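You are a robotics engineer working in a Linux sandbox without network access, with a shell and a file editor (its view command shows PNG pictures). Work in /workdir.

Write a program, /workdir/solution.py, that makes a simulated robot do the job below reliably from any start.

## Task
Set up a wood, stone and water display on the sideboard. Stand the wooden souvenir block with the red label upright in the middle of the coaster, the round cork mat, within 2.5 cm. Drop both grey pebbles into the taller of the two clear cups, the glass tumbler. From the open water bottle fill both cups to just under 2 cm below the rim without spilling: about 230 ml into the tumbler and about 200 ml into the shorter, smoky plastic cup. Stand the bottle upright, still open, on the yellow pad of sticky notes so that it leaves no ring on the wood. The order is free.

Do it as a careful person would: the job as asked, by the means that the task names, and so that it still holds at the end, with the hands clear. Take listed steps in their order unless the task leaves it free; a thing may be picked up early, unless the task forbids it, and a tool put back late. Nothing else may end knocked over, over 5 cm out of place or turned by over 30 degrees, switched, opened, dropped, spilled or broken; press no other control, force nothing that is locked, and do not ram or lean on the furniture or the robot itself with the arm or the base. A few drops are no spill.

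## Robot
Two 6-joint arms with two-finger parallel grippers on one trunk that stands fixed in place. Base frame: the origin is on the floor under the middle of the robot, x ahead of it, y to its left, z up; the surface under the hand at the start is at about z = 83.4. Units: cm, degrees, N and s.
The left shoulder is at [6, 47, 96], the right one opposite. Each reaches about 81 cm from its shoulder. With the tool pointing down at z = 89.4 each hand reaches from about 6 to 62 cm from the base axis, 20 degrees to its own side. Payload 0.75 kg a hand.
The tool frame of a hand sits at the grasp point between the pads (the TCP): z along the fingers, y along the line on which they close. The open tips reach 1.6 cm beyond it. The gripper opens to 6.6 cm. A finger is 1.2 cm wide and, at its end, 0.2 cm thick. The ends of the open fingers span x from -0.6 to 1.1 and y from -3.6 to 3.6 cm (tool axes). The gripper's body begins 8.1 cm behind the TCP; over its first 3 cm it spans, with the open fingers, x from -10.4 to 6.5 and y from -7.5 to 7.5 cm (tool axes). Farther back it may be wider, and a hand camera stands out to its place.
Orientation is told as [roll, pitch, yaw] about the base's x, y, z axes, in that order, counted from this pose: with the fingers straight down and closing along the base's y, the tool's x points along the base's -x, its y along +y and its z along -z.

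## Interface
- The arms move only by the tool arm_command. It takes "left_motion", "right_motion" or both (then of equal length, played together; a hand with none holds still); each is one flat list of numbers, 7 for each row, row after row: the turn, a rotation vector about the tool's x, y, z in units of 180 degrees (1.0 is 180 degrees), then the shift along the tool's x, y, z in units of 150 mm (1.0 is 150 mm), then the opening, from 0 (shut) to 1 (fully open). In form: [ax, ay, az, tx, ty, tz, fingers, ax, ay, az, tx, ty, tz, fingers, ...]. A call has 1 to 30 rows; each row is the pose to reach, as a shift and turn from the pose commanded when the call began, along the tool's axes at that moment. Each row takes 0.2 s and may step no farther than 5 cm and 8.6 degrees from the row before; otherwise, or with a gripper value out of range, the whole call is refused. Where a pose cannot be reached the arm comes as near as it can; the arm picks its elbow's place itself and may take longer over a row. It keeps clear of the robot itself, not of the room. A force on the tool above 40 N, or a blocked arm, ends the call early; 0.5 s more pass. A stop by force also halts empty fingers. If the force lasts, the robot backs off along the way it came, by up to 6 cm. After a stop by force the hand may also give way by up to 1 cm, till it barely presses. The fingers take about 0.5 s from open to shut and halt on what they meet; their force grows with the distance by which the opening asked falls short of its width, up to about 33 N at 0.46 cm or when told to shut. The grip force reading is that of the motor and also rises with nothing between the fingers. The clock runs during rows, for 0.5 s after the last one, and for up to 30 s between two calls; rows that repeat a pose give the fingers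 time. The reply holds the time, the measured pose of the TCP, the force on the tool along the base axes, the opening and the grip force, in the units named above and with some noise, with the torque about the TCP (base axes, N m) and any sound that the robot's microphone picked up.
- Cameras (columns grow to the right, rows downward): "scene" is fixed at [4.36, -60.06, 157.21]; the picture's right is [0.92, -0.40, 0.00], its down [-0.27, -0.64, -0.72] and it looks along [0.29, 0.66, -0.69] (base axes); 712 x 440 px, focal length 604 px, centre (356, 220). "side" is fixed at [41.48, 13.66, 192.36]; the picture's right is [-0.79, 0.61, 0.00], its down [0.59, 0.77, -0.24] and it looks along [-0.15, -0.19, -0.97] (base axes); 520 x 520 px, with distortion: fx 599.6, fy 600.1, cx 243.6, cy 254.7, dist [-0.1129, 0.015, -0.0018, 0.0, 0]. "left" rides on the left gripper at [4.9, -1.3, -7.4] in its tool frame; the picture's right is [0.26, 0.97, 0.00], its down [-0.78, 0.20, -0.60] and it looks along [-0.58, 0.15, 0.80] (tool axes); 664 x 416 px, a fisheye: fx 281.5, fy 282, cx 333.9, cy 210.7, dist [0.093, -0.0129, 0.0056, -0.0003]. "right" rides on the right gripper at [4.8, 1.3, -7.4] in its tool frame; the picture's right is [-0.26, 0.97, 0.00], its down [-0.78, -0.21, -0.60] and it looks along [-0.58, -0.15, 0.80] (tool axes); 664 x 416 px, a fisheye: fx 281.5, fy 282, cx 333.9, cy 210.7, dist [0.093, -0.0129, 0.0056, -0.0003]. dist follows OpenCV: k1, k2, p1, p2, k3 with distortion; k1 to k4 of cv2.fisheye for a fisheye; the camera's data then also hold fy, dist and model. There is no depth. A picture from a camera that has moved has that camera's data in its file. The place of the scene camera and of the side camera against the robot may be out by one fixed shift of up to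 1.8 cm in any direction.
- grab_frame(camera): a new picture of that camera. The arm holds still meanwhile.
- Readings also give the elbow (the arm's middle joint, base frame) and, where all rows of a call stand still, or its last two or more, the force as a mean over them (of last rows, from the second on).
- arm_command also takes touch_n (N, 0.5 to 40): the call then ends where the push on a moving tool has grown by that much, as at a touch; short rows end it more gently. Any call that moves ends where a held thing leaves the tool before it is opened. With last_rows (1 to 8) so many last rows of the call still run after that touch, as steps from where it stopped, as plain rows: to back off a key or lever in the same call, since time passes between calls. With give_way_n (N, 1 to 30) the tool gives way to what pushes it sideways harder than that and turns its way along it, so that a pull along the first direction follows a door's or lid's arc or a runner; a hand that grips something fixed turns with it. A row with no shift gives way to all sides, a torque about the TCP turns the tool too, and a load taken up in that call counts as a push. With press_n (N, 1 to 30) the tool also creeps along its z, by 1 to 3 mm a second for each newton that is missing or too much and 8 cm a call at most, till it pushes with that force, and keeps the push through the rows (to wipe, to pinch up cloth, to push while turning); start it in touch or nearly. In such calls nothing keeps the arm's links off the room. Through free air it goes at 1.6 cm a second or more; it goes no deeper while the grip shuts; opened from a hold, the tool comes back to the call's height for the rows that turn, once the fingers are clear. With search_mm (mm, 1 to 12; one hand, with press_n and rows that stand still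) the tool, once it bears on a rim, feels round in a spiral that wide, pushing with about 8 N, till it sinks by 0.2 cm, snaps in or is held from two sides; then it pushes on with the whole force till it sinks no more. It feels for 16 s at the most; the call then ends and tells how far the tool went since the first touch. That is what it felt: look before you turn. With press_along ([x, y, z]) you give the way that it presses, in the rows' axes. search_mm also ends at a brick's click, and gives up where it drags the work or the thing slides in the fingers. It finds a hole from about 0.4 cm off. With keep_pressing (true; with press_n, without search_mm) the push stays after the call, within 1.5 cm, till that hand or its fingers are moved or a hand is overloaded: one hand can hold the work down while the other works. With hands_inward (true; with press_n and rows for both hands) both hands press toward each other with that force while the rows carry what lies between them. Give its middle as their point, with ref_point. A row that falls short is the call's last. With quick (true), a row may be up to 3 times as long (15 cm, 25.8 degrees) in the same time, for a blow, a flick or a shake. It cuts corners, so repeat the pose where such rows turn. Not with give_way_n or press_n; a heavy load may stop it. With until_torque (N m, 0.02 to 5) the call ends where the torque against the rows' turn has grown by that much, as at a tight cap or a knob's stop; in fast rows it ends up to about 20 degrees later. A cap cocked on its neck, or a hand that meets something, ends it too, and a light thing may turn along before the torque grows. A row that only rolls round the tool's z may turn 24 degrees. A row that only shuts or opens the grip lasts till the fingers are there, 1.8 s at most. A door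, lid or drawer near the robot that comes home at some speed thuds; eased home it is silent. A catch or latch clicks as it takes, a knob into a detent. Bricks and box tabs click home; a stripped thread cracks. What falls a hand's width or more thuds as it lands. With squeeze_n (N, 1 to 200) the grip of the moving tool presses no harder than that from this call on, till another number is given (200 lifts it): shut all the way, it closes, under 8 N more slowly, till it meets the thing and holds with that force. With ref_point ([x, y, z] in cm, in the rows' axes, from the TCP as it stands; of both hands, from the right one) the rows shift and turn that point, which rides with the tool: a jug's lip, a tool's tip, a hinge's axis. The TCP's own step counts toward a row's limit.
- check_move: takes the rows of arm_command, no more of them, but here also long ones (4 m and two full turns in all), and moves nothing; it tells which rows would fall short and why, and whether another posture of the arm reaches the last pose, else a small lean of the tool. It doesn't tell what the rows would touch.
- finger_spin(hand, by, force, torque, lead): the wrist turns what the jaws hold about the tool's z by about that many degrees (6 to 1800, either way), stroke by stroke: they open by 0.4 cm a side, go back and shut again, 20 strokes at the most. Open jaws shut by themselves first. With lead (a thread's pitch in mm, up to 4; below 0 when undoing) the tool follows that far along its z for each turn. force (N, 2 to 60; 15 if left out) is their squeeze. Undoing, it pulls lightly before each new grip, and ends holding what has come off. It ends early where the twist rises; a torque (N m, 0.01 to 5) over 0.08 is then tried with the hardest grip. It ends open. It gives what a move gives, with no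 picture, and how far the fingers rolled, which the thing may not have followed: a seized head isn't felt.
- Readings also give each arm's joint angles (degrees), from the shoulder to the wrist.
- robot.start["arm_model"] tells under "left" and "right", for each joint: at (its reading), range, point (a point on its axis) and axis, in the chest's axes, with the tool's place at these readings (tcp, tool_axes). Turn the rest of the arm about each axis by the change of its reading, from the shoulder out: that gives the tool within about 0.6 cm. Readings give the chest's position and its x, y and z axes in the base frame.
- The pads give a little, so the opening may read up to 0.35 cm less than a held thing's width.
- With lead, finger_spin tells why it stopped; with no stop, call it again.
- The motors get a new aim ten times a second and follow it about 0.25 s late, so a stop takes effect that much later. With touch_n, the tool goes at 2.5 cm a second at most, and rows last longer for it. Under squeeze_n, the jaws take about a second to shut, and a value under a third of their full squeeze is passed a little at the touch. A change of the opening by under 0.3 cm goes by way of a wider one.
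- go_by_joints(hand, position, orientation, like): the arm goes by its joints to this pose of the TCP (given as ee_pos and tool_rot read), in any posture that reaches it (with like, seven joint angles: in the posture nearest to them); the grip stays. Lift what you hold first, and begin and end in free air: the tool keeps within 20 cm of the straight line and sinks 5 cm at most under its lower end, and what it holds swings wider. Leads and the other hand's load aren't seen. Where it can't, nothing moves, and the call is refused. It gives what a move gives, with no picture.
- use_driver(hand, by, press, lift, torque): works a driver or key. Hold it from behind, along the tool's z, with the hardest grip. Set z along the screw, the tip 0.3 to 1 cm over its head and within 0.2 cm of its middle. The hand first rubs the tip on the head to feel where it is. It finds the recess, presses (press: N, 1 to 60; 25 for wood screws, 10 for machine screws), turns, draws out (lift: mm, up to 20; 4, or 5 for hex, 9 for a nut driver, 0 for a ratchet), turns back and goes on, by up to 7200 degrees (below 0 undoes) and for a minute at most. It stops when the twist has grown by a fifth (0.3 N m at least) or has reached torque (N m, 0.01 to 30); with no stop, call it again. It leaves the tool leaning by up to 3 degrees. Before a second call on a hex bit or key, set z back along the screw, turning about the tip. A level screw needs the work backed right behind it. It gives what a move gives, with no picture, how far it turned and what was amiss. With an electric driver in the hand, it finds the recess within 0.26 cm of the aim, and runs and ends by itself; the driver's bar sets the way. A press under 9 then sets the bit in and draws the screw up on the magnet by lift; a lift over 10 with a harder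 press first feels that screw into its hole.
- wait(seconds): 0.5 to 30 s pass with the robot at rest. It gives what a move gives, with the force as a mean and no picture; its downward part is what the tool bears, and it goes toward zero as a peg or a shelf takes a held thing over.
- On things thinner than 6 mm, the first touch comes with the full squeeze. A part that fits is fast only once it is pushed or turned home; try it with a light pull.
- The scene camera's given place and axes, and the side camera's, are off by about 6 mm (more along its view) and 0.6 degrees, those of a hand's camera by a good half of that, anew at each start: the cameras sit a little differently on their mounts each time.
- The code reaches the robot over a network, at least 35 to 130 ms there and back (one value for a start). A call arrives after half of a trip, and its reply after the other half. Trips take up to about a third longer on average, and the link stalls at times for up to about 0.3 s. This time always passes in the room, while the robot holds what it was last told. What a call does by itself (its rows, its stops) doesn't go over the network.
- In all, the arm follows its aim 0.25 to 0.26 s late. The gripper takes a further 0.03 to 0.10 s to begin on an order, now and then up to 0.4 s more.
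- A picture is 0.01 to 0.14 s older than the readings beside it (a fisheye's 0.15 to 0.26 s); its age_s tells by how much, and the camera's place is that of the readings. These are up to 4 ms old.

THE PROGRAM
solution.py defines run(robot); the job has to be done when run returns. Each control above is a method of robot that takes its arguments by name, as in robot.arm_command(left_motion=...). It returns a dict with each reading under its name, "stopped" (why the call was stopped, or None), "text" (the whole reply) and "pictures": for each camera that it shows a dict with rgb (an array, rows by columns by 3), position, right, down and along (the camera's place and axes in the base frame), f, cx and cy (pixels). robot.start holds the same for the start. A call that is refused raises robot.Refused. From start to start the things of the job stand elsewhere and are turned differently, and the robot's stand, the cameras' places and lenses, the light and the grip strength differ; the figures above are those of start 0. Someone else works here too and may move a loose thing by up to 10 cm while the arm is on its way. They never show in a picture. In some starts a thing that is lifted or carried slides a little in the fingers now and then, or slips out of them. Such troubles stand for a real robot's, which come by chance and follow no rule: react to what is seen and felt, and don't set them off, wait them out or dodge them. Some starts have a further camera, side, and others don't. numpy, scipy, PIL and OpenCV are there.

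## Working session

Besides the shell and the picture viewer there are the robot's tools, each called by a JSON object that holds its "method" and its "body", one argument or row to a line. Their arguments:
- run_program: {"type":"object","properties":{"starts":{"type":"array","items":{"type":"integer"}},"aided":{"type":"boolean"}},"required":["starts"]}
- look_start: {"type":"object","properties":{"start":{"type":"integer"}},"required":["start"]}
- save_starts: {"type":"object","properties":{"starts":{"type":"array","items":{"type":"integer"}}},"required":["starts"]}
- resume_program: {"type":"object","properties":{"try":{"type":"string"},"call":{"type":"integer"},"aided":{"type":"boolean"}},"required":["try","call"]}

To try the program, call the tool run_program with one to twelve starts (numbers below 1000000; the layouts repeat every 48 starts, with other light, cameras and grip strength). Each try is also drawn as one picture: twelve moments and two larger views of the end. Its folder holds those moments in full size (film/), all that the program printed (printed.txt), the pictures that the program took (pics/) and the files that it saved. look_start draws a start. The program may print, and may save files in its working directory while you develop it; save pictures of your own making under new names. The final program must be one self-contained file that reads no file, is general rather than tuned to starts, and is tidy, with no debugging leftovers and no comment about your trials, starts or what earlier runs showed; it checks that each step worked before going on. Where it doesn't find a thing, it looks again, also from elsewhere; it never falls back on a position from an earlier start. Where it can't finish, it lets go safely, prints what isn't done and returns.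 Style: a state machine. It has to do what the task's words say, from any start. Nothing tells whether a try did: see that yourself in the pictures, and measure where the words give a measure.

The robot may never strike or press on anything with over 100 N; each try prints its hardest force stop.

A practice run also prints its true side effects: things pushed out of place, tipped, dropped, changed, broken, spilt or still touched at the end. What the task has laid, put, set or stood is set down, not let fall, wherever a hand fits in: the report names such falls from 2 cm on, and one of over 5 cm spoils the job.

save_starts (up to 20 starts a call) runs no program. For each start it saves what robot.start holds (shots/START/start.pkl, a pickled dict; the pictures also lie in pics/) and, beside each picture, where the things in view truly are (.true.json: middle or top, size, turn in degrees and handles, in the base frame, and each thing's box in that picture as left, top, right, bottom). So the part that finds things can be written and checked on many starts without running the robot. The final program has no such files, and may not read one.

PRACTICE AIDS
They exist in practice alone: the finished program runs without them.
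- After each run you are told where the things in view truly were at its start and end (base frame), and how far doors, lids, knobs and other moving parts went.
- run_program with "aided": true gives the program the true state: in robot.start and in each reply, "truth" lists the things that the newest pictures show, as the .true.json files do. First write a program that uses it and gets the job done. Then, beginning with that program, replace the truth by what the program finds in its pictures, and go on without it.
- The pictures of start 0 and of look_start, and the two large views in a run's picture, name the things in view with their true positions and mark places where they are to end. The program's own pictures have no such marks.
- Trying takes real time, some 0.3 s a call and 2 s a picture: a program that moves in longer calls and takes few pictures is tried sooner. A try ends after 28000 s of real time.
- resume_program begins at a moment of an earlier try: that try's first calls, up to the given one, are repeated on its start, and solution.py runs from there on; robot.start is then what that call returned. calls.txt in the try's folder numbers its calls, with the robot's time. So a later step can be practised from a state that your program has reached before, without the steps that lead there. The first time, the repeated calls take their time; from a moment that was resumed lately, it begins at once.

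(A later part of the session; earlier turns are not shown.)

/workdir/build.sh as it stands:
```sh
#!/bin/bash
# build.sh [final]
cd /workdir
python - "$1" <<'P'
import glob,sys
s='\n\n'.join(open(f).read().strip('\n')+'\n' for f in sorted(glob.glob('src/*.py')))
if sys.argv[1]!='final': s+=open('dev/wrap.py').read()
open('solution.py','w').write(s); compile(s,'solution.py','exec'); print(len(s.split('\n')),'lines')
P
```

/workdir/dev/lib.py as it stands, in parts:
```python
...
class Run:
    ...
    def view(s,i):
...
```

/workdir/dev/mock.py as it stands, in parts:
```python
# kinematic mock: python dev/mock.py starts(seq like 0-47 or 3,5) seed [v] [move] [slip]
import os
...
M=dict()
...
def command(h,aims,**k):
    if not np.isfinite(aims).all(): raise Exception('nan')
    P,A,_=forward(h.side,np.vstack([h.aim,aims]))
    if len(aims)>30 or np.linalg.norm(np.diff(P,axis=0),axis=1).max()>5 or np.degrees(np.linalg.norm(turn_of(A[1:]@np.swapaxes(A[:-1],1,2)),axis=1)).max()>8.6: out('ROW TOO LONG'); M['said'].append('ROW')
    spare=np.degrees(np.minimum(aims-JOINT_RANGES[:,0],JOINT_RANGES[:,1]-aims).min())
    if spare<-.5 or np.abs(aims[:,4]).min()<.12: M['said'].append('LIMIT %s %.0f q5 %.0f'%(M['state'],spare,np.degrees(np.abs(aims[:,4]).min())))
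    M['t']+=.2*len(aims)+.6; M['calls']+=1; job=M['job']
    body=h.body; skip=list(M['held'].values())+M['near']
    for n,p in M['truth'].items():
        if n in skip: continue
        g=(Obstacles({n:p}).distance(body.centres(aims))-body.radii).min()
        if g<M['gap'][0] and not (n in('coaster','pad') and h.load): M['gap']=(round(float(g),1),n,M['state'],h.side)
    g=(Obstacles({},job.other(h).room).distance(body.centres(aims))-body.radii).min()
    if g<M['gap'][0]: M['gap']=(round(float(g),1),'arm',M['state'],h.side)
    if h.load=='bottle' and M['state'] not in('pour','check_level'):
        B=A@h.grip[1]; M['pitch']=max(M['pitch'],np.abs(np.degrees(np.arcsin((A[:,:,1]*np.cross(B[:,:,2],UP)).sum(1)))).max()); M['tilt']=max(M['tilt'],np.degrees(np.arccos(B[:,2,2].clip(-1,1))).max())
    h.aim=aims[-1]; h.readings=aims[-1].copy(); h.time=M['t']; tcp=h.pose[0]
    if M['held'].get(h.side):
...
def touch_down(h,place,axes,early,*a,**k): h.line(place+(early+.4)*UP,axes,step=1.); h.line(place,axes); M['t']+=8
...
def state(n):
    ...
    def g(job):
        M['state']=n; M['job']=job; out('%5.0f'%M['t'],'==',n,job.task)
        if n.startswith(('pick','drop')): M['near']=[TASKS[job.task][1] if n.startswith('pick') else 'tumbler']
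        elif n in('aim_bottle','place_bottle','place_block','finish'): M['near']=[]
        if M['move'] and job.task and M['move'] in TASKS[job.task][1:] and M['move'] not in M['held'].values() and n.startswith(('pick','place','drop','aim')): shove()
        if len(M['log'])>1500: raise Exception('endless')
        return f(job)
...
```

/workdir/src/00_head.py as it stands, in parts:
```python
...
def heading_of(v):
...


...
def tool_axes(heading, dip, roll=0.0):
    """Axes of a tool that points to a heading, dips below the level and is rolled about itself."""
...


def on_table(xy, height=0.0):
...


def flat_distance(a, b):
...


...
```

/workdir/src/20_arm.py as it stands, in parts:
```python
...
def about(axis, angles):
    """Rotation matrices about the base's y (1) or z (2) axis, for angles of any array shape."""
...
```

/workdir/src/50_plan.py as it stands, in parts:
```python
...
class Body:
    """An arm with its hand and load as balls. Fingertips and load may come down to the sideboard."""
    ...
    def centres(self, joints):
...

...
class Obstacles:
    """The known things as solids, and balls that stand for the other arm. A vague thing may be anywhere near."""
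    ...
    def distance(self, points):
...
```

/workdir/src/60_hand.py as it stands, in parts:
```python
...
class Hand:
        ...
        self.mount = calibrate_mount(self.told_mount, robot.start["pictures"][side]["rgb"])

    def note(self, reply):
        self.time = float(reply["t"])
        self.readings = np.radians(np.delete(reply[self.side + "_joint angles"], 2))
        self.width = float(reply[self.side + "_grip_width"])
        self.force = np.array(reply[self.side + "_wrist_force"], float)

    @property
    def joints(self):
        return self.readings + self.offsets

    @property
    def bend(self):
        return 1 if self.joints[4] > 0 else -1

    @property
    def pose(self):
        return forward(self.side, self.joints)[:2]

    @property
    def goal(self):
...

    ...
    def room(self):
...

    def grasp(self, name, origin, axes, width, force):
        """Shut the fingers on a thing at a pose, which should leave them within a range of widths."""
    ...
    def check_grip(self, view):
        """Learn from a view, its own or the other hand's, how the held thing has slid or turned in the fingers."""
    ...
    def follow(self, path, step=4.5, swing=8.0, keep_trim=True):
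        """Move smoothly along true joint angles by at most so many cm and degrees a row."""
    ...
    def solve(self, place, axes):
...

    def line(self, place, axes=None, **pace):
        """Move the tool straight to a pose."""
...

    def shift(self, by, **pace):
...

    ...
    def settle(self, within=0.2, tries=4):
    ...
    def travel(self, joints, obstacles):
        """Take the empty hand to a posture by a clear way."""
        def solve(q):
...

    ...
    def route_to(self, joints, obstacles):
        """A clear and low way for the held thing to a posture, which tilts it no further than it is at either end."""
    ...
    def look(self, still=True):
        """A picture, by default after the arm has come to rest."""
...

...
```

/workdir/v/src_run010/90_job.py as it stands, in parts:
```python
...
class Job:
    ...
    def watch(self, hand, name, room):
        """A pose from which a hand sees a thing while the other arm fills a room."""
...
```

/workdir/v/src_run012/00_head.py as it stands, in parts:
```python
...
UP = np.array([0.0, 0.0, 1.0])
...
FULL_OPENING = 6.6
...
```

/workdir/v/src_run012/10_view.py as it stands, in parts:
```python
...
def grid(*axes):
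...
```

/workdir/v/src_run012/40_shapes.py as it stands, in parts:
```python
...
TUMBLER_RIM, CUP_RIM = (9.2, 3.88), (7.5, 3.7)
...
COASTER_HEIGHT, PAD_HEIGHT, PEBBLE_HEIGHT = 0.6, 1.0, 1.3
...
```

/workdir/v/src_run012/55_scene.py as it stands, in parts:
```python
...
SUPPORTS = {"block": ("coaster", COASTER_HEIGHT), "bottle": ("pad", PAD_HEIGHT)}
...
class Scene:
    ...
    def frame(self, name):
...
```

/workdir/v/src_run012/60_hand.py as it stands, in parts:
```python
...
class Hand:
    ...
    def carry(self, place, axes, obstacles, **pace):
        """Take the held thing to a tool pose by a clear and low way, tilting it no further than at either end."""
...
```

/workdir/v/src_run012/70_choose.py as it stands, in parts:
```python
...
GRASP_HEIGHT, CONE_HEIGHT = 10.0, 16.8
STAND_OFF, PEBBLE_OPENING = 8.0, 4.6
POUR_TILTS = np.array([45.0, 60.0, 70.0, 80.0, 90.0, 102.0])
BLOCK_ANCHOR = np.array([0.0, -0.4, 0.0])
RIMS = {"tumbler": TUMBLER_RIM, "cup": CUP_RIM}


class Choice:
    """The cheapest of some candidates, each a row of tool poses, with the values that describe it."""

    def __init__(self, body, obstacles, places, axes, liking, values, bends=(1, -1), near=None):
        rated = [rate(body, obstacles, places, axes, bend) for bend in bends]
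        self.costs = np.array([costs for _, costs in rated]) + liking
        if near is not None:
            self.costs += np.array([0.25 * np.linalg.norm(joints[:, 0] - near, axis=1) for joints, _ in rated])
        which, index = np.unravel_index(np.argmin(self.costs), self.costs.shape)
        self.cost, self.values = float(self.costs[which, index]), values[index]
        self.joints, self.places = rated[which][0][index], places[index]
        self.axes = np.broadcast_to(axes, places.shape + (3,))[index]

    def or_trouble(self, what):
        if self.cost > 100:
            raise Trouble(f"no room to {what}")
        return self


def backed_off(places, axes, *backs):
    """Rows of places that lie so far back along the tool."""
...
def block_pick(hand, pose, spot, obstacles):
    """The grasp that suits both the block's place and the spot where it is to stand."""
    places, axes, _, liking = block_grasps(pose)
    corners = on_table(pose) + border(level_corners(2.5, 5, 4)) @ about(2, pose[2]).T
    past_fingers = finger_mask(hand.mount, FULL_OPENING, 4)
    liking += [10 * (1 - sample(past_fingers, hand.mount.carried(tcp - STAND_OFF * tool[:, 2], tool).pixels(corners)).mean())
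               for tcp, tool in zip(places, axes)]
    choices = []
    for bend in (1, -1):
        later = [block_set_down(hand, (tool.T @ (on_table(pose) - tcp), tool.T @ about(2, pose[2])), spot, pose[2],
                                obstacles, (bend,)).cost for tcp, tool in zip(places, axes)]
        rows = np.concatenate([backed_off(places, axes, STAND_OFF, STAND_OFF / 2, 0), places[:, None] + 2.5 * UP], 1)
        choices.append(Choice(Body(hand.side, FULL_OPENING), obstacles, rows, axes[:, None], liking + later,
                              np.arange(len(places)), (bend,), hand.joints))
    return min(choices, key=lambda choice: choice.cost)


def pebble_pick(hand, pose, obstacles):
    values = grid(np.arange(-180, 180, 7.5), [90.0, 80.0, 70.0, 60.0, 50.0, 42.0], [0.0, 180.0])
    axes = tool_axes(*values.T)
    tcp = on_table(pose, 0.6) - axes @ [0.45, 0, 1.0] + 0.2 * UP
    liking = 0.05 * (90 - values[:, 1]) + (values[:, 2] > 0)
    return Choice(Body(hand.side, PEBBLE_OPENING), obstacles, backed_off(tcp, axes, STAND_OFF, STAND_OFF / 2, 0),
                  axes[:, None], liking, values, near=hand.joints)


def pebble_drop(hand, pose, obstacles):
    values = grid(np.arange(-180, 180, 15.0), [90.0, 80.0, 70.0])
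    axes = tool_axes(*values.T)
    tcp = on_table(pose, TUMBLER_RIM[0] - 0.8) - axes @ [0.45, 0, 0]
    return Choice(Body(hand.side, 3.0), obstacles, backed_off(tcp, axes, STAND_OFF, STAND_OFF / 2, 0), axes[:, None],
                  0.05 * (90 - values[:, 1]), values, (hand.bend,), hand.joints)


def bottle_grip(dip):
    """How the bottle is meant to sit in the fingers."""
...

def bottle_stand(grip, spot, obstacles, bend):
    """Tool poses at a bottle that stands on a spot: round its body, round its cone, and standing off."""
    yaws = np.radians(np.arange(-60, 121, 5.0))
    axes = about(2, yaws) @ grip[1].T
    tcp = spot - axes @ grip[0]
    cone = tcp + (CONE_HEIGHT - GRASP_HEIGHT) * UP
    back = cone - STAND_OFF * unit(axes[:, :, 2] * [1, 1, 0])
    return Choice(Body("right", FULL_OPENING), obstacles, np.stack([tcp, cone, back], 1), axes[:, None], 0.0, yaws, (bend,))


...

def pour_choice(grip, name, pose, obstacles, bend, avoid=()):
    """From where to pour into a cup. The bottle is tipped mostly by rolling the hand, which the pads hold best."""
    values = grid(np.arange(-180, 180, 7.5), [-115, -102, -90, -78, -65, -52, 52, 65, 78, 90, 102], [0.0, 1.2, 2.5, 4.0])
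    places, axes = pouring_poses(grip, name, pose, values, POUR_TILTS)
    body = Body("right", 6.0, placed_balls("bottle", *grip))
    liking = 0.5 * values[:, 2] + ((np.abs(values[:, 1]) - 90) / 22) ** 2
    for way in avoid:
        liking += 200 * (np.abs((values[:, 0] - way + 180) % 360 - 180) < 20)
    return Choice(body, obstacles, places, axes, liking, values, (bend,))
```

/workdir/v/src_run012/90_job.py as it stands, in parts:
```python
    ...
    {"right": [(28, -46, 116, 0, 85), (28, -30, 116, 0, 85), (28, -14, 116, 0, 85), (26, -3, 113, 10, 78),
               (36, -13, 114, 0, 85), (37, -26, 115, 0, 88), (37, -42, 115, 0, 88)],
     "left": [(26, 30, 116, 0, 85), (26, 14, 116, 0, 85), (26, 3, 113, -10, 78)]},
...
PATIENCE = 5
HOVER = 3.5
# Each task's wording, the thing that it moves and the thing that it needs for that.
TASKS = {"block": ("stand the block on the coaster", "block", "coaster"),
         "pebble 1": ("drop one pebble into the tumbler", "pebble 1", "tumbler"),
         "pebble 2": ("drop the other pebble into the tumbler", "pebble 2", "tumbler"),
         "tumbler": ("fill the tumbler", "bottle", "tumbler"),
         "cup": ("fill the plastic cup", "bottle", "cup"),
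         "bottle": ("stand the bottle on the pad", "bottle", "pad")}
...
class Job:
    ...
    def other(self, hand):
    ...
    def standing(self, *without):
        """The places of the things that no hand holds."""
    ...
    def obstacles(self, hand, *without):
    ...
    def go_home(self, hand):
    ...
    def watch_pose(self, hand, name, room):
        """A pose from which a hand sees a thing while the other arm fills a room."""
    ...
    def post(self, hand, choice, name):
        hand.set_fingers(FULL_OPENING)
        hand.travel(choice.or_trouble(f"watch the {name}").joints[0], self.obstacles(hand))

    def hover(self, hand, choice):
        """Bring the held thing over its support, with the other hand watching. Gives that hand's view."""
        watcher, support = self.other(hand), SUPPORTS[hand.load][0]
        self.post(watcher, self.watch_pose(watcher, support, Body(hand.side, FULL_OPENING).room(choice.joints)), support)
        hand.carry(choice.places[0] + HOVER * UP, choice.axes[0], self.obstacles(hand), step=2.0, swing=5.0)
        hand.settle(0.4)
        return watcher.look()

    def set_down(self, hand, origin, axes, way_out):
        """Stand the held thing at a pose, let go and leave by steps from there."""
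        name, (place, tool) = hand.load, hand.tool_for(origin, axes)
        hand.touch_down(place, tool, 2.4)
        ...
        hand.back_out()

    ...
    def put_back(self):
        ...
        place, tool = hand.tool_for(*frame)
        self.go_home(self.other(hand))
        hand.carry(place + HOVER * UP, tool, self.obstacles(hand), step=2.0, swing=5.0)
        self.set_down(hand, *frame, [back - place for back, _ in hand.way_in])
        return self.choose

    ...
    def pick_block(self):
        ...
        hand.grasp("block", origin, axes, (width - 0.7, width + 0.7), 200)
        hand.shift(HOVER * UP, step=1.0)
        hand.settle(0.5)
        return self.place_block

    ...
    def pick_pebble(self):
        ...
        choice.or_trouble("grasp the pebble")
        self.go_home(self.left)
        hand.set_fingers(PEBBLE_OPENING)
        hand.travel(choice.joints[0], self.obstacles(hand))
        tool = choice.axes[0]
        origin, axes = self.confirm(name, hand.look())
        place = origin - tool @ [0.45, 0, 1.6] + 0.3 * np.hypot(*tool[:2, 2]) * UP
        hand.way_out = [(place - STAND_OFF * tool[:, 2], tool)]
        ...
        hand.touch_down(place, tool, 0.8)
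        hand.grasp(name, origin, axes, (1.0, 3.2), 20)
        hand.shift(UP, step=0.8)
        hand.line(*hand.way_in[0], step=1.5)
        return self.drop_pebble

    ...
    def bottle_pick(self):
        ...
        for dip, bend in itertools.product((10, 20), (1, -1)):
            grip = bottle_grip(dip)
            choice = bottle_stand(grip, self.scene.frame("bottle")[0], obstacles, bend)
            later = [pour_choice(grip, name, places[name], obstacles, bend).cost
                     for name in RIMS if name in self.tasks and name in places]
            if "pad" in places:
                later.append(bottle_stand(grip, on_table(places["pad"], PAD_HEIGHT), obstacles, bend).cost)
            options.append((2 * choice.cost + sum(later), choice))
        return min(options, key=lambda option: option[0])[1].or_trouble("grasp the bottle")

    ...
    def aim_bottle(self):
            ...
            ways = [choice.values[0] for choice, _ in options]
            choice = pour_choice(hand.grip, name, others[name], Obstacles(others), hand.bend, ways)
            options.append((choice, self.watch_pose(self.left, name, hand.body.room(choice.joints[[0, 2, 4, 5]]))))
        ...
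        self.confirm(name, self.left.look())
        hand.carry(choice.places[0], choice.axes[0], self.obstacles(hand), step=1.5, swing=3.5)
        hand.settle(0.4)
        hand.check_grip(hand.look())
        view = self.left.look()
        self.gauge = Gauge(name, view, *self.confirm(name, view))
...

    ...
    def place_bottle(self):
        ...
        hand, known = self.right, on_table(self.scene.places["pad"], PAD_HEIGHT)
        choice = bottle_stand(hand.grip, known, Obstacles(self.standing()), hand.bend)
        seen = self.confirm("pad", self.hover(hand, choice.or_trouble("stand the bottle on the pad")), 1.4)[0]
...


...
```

```bash
cd /workdir; cat > dev/ed.py <<'E'
def sub(f,a,b,n=1):
    f='/workdir/'+f; s=open(f).read(); assert s.count(a)>=1,(f,a); open(f,'w').write(s.replace(a,b) if n==0 else s.replace(a,b,n))
def cut(f,a,b,new):
    f='/workdir/'+f; s=open(f).read(); i=s.index(a); j=s.index(b,i) if b else len(s); open(f,'w').write(s[:i]+new+s[j:])
E
python - <<'E'
exec(open('/workdir/dev/ed.py').read())
J='src/90_job.py'; C='src/70_choose.py'
sub(J,"(37, -42, 115, 0, 88)","(36, -41, 115, 0, 88)")
cut(J,"    def hover(","    def set_down",'''    def carry(self, hand, place, axes, step=2.0, swing=5.0):
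        """Take the held thing to a tool pose. The other arm goes home if it is in the way."""
        path = hand.route_to(hand.solve(place, axes), Obstacles(self.standing(), vague=self.doubted))
        if (Obstacles({}, self.other(hand).room).distance(hand.body.centres(path)) - hand.body.radii).min() < 3.0:
            self.go_home(self.other(hand))
        hand.follow(path, step, swing)

    def hover(self, hand, choice):
        """Bring the held thing over its support, and the other hand to watch. Gives that hand's view."""
        watcher, support = self.other(hand), SUPPORTS[hand.load][0]
        self.carry(hand, choice.places[0] + HOVER * UP, choice.axes[0])
        hand.settle(0.4)
        self.post(watcher, self.watch_pose(watcher, support, Body(hand.side, FULL_OPENING).room(choice.joints)), support)
        return watcher.look()

''')
sub(J,"""        self.go_home(self.other(hand))
        hand.carry(place + HOVER * UP, tool, self.obstacles(hand), step=2.0, swing=5.0)
""","""        self.carry(hand, place + HOVER * UP, tool)
""")
sub(J,"""        hand.carry(choice.places[0], choice.axes[0], self.obstacles(hand), step=1.5, swing=3.5)
        hand.settle(0.4)
        hand.check_grip(hand.look())
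""","""        self.carry(hand, choice.places[0], choice.axes[0], step=1.5, swing=3.5)
        hand.settle(0.4)
        hand.check_grip(hand.look())
        self.post(self.left, eye, name)
""")
sub(J,"""        hand.travel(choice.or_trouble(f"watch the {name}").joints[0], self.obstacles(hand))
""","""        if np.abs(choice.or_trouble(f"watch the {name}").joints[0] - hand.target).max() > 0.01:
            hand.travel(choice.joints[0], self.obstacles(hand))
""")
sub(J,"""        hand.shift(UP, step=0.8)
        hand.line(*hand.way_in[0], step=1.5)
""","""        hand.shift(HOVER * UP, step=1.0)
""")
sub(J,"""        self.go_home(self.left)
        choice = pebble_drop(hand, self.scene.places["tumbler"], self.obstacles(hand, "tumbler"))
        hand.travel(choice.or_trouble("reach into the tumbler").joints[0], self.obstacles(hand))
""","""        choice = pebble_drop(hand, self.scene.places["tumbler"], Obstacles(self.standing("tumbler")))
        self.carry(hand, choice.or_trouble("reach into the tumbler").places[0], choice.axes[0], swing=7.0)
""")
cut(J,"            grip = bottle_grip(dip)","        return min(options, key=lambda option: option[0])",'''            grip = bottle_grip(dip)
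            later = [pour_choice(grip, name, places[name], obstacles, bend)
                     for name in RIMS if name in self.tasks and name in places]
            if "pad" in places:
                later.append(bottle_stand(grip, on_table(places["pad"], PAD_HEIGHT), obstacles, bend))
            ahead = sum(choice.costs_from(STAND_YAWS) for choice in later)
            options.append(bottle_stand(grip, self.scene.frame("bottle")[0], obstacles, bend, np.minimum(ahead / 2, 60)))
''')
sub(J,"min(options, key=lambda option: option[0])[1].or_trouble(\"grasp the bottle\")","min(options, key=lambda choice: choice.cost).or_trouble(\"grasp the bottle\")")
sub(J,"Obstacles(others), hand.bend, ways)","Obstacles(others), hand.bend, ways, hand.heading)")
sub(J,"bottle_stand(hand.grip, known, Obstacles(self.standing()), hand.bend)","bottle_stand(hand.grip, known, Obstacles(self.standing()), hand.bend, turning(STAND_YAWS, hand.heading))")
sub('src/60_hand.py',"""    @property
    def body(self):""","""    @property
    def heading(self):
        return heading_of(self.goal[1][:, 2])

    @property
    def body(self):""")
sub(C,'''RIMS = {"tumbler": TUMBLER_RIM, "cup": CUP_RIM}
''','''RIMS = {"tumbler": TUMBLER_RIM, "cup": CUP_RIM}
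STAND_YAWS = np.arange(-60, 121, 5.0)


def turning(heading, other):
    """What it costs to swing the hand round the bottle from one heading to another."""
    return (((heading - other + 180) % 360 - 180) / 50) ** 2
''')
sub(C,"""        self.axes = np.broadcast_to(axes, places.shape + (3,))[index]
""","""        self.axes = np.broadcast_to(axes, places.shape + (3,))[index]
        self.headings = np.degrees(np.arctan2(axes[:, 0, 1, 2], axes[:, 0, 0, 2]))

    def costs_from(self, headings):
        \"\"\"What the choice would cost a hand that comes from each of these headings.\"\"\"
        return (self.costs.min(0) + turning(self.headings, headings[:, None])).min(1)
""")
sub(C,"def bottle_stand(grip, spot, obstacles, bend):","def bottle_stand(grip, spot, obstacles, bend, liking=0.0):")
sub(C,"yaws = np.radians(np.arange(-60, 121, 5.0))\n    axes = about(2, yaws) @ grip[1].T\n    tcp = spot - axes @ grip[0]\n    cone","yaws = np.radians(STAND_YAWS)\n    axes = about(2, yaws) @ grip[1].T\n    tcp = spot - axes @ grip[0]\n    cone")
sub(C,"axes[:, None], 0.0, yaws, (bend,))","axes[:, None], liking, yaws, (bend,))")
sub(C,"bend, avoid=()):","bend, avoid=(), heading=None):")
sub(C,"""    for way in avoid:
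        liking += 200""","""    if heading is not None:
        liking += turning(values[:, 0] + values[:, 1], heading)
    for way in avoid:
        liking += 200""")
sub(C,"""    return Choice(Body(hand.side, PEBBLE_OPENING), obstacles, backed_off(tcp, axes, STAND_OFF, STAND_OFF / 2, 0),
                  axes[:, None], liking, values, near=hand.joints)""","""    rows = np.concatenate([backed_off(tcp, axes, STAND_OFF, STAND_OFF / 2, 0), tcp[:, None] + HOVER * UP], 1)
    return Choice(Body(hand.side, PEBBLE_OPENING), obstacles, rows, axes[:, None], liking, values, near=hand.joints)""")
sub(C,"values = grid(np.arange(-180, 180, 15.0), [90.0, 80.0, 70.0])","values = grid(np.arange(-180, 180, 15.0), [90.0, 80.0, 70.0], [0.0, 180.0])")
sub(C,"STAND_OFF, PEBBLE_OPENING = 8.0, 4.6","STAND_OFF, HOVER, PEBBLE_OPENING = 8.0, 3.5, 4.6")
sub(J,"HOVER = 3.5\n","")
sub(C,"places[:, None] + 2.5 * UP","places[:, None] + HOVER * UP")
sub('dev/mock.py',"M['near']=[TASKS[job.task][1] if n.startswith('pick') else 'tumbler']","M['near']=[TASKS[job.task][1]] if n.startswith('pick') else []")
sub('dev/mock.py',"        if n in skip: continue","        if n in skip or (n=='tumbler' and M['state']=='drop_pebble' and flat_distance(P[-1],p)<2.5 and flat_distance(P[0],p)<4): continue\n        if M['state']=='survey' and n=='chest': continue")
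E
time python dev/mock.py 9,12,13,15,17,19,20,22,30,39,46,3 0 2>&1 | cut -c1-230
```

```text
 9/0 ok   t299 cpu  9 pics36 pitch 8 tilt45 gap(1.1, 'tumbler', 'pour', 'right') cost(5, 'pour into the cup') 0 
12/0 ok   t295 cpu  9 pics36 pitch25 tilt46 gap(1.4, 'tumbler', 'pick_pebble', 'right') cost(7, 'grasp the block') 0 
13/0 ok   t318 cpu  9 pics36 pitch 9 tilt45 gap(0.8, 'pebble 2', 'pick_pebble', 'right') cost(8, 'grasp the block') 0 
15/0 ok   t300 cpu  9 pics36 pitch 9 tilt45 gap(1.5, 'wall', 'pick_pebble', 'right') cost(6, 'grasp the block') 0 
17/0 ok   t302 cpu  9 pics36 pitch26 tilt45 gap(1.9, 'chest', 'place_block', 'left') cost(8, 'grasp the block') 0 
19/0 ok   t301 cpu  8 pics36 pitch 8 tilt45 gap(1.6, 'cup', 'pick_pebble', 'right') cost(5, 'grasp the block') 0 
20/0 ok   t307 cpu  8 pics36 pitch 9 tilt45 gap(0.6, 'pad', 'pick_pebble', 'right') cost(19, 'grasp the block') 0 
22/0 ok   t310 cpu  9 pics36 pitch 8 tilt45 gap(1.2, 'wall', 'place_bottle', 'right') cost(5, 'grasp the block') 0 
30/0 ok   t304 cpu  9 pics36 pitch 8 tilt45 gap(0.8, 'bottle', 'pick_pebble', 'right') cost(6, 'grasp the block') 0 
39/0 ok   t306 cpu  8 pics36 pitch 8 tilt45 gap(2.1, 'tumbler', 'pour', 'right') cost(6, 'grasp the block') 0 
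46/0 ok   t301 cpu  8 pics36 pitch 7 tilt45 gap(2.3, 'tumbler', 'pick_pebble', 'right') cost(5, 'grasp the block') 0 
 3/0 ok   t301 cpu  9 pics36 pitch 8 tilt45 gap(-0.5, 'cup', 'pick_pebble', 'right') cost(14, 'grasp the pebble') 0 
failed 0 of 12
real	0m53.526s
user	1m42.173s
sys	0m1.510s
```

```bash
cd /workdir; python - <<'E'
exec(open('/workdir/dev/ed.py').read())
J='src/90_job.py'; C='src/70_choose.py'
cut(C,"def pebble_pick(","def pebble_drop",'''def pebble_way(origin, axes):
    """Tool places from standing off, down to where the fingertips flank a pebble, and up again with it."""
    tcp = origin - axes @ [0.45, 0, 1.6] + 0.3 * np.linalg.norm(axes[..., :2, 2], axis=-1, keepdims=True) * UP
    return backed_off(tcp, axes, STAND_OFF, 2.5, 0, 0, 0) + np.array([0, 1.0, 1.2, 0, HOVER])[:, None] * UP


def pebble_pick(hand, pose, obstacles):
    values = grid(np.arange(-180, 180, 7.5), [90.0, 80.0, 70.0, 60.0, 50.0, 42.0], [0.0, 180.0])
    axes = tool_axes(*values.T)
    liking = 0.05 * (90 - values[:, 1]) + (values[:, 2] > 0)
    return Choice(Body(hand.side, PEBBLE_OPENING), obstacles, pebble_way(on_table(pose), axes), axes[:, None], liking,
                  values, near=hand.joints)


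''')
cut(J,"        place = origin - tool @ [0.45, 0, 1.6]","        hand.grasp(name, origin, axes, (1.0, 3.2), 20)",'''        off, near, _, place, _ = pebble_way(origin, tool)
        hand.way_out = [(near, tool), (off, tool)]
        hand.line(near, tool, step=1.5)
        hand.settle(0.3, 2)
        hand.touch_down(place, tool, 0.8)
''')
E
./build.sh; (python dev/mock.py 0-47 1-2 q > v/mock1.txt 2>&1 &)
```

```text
2013 lines
```

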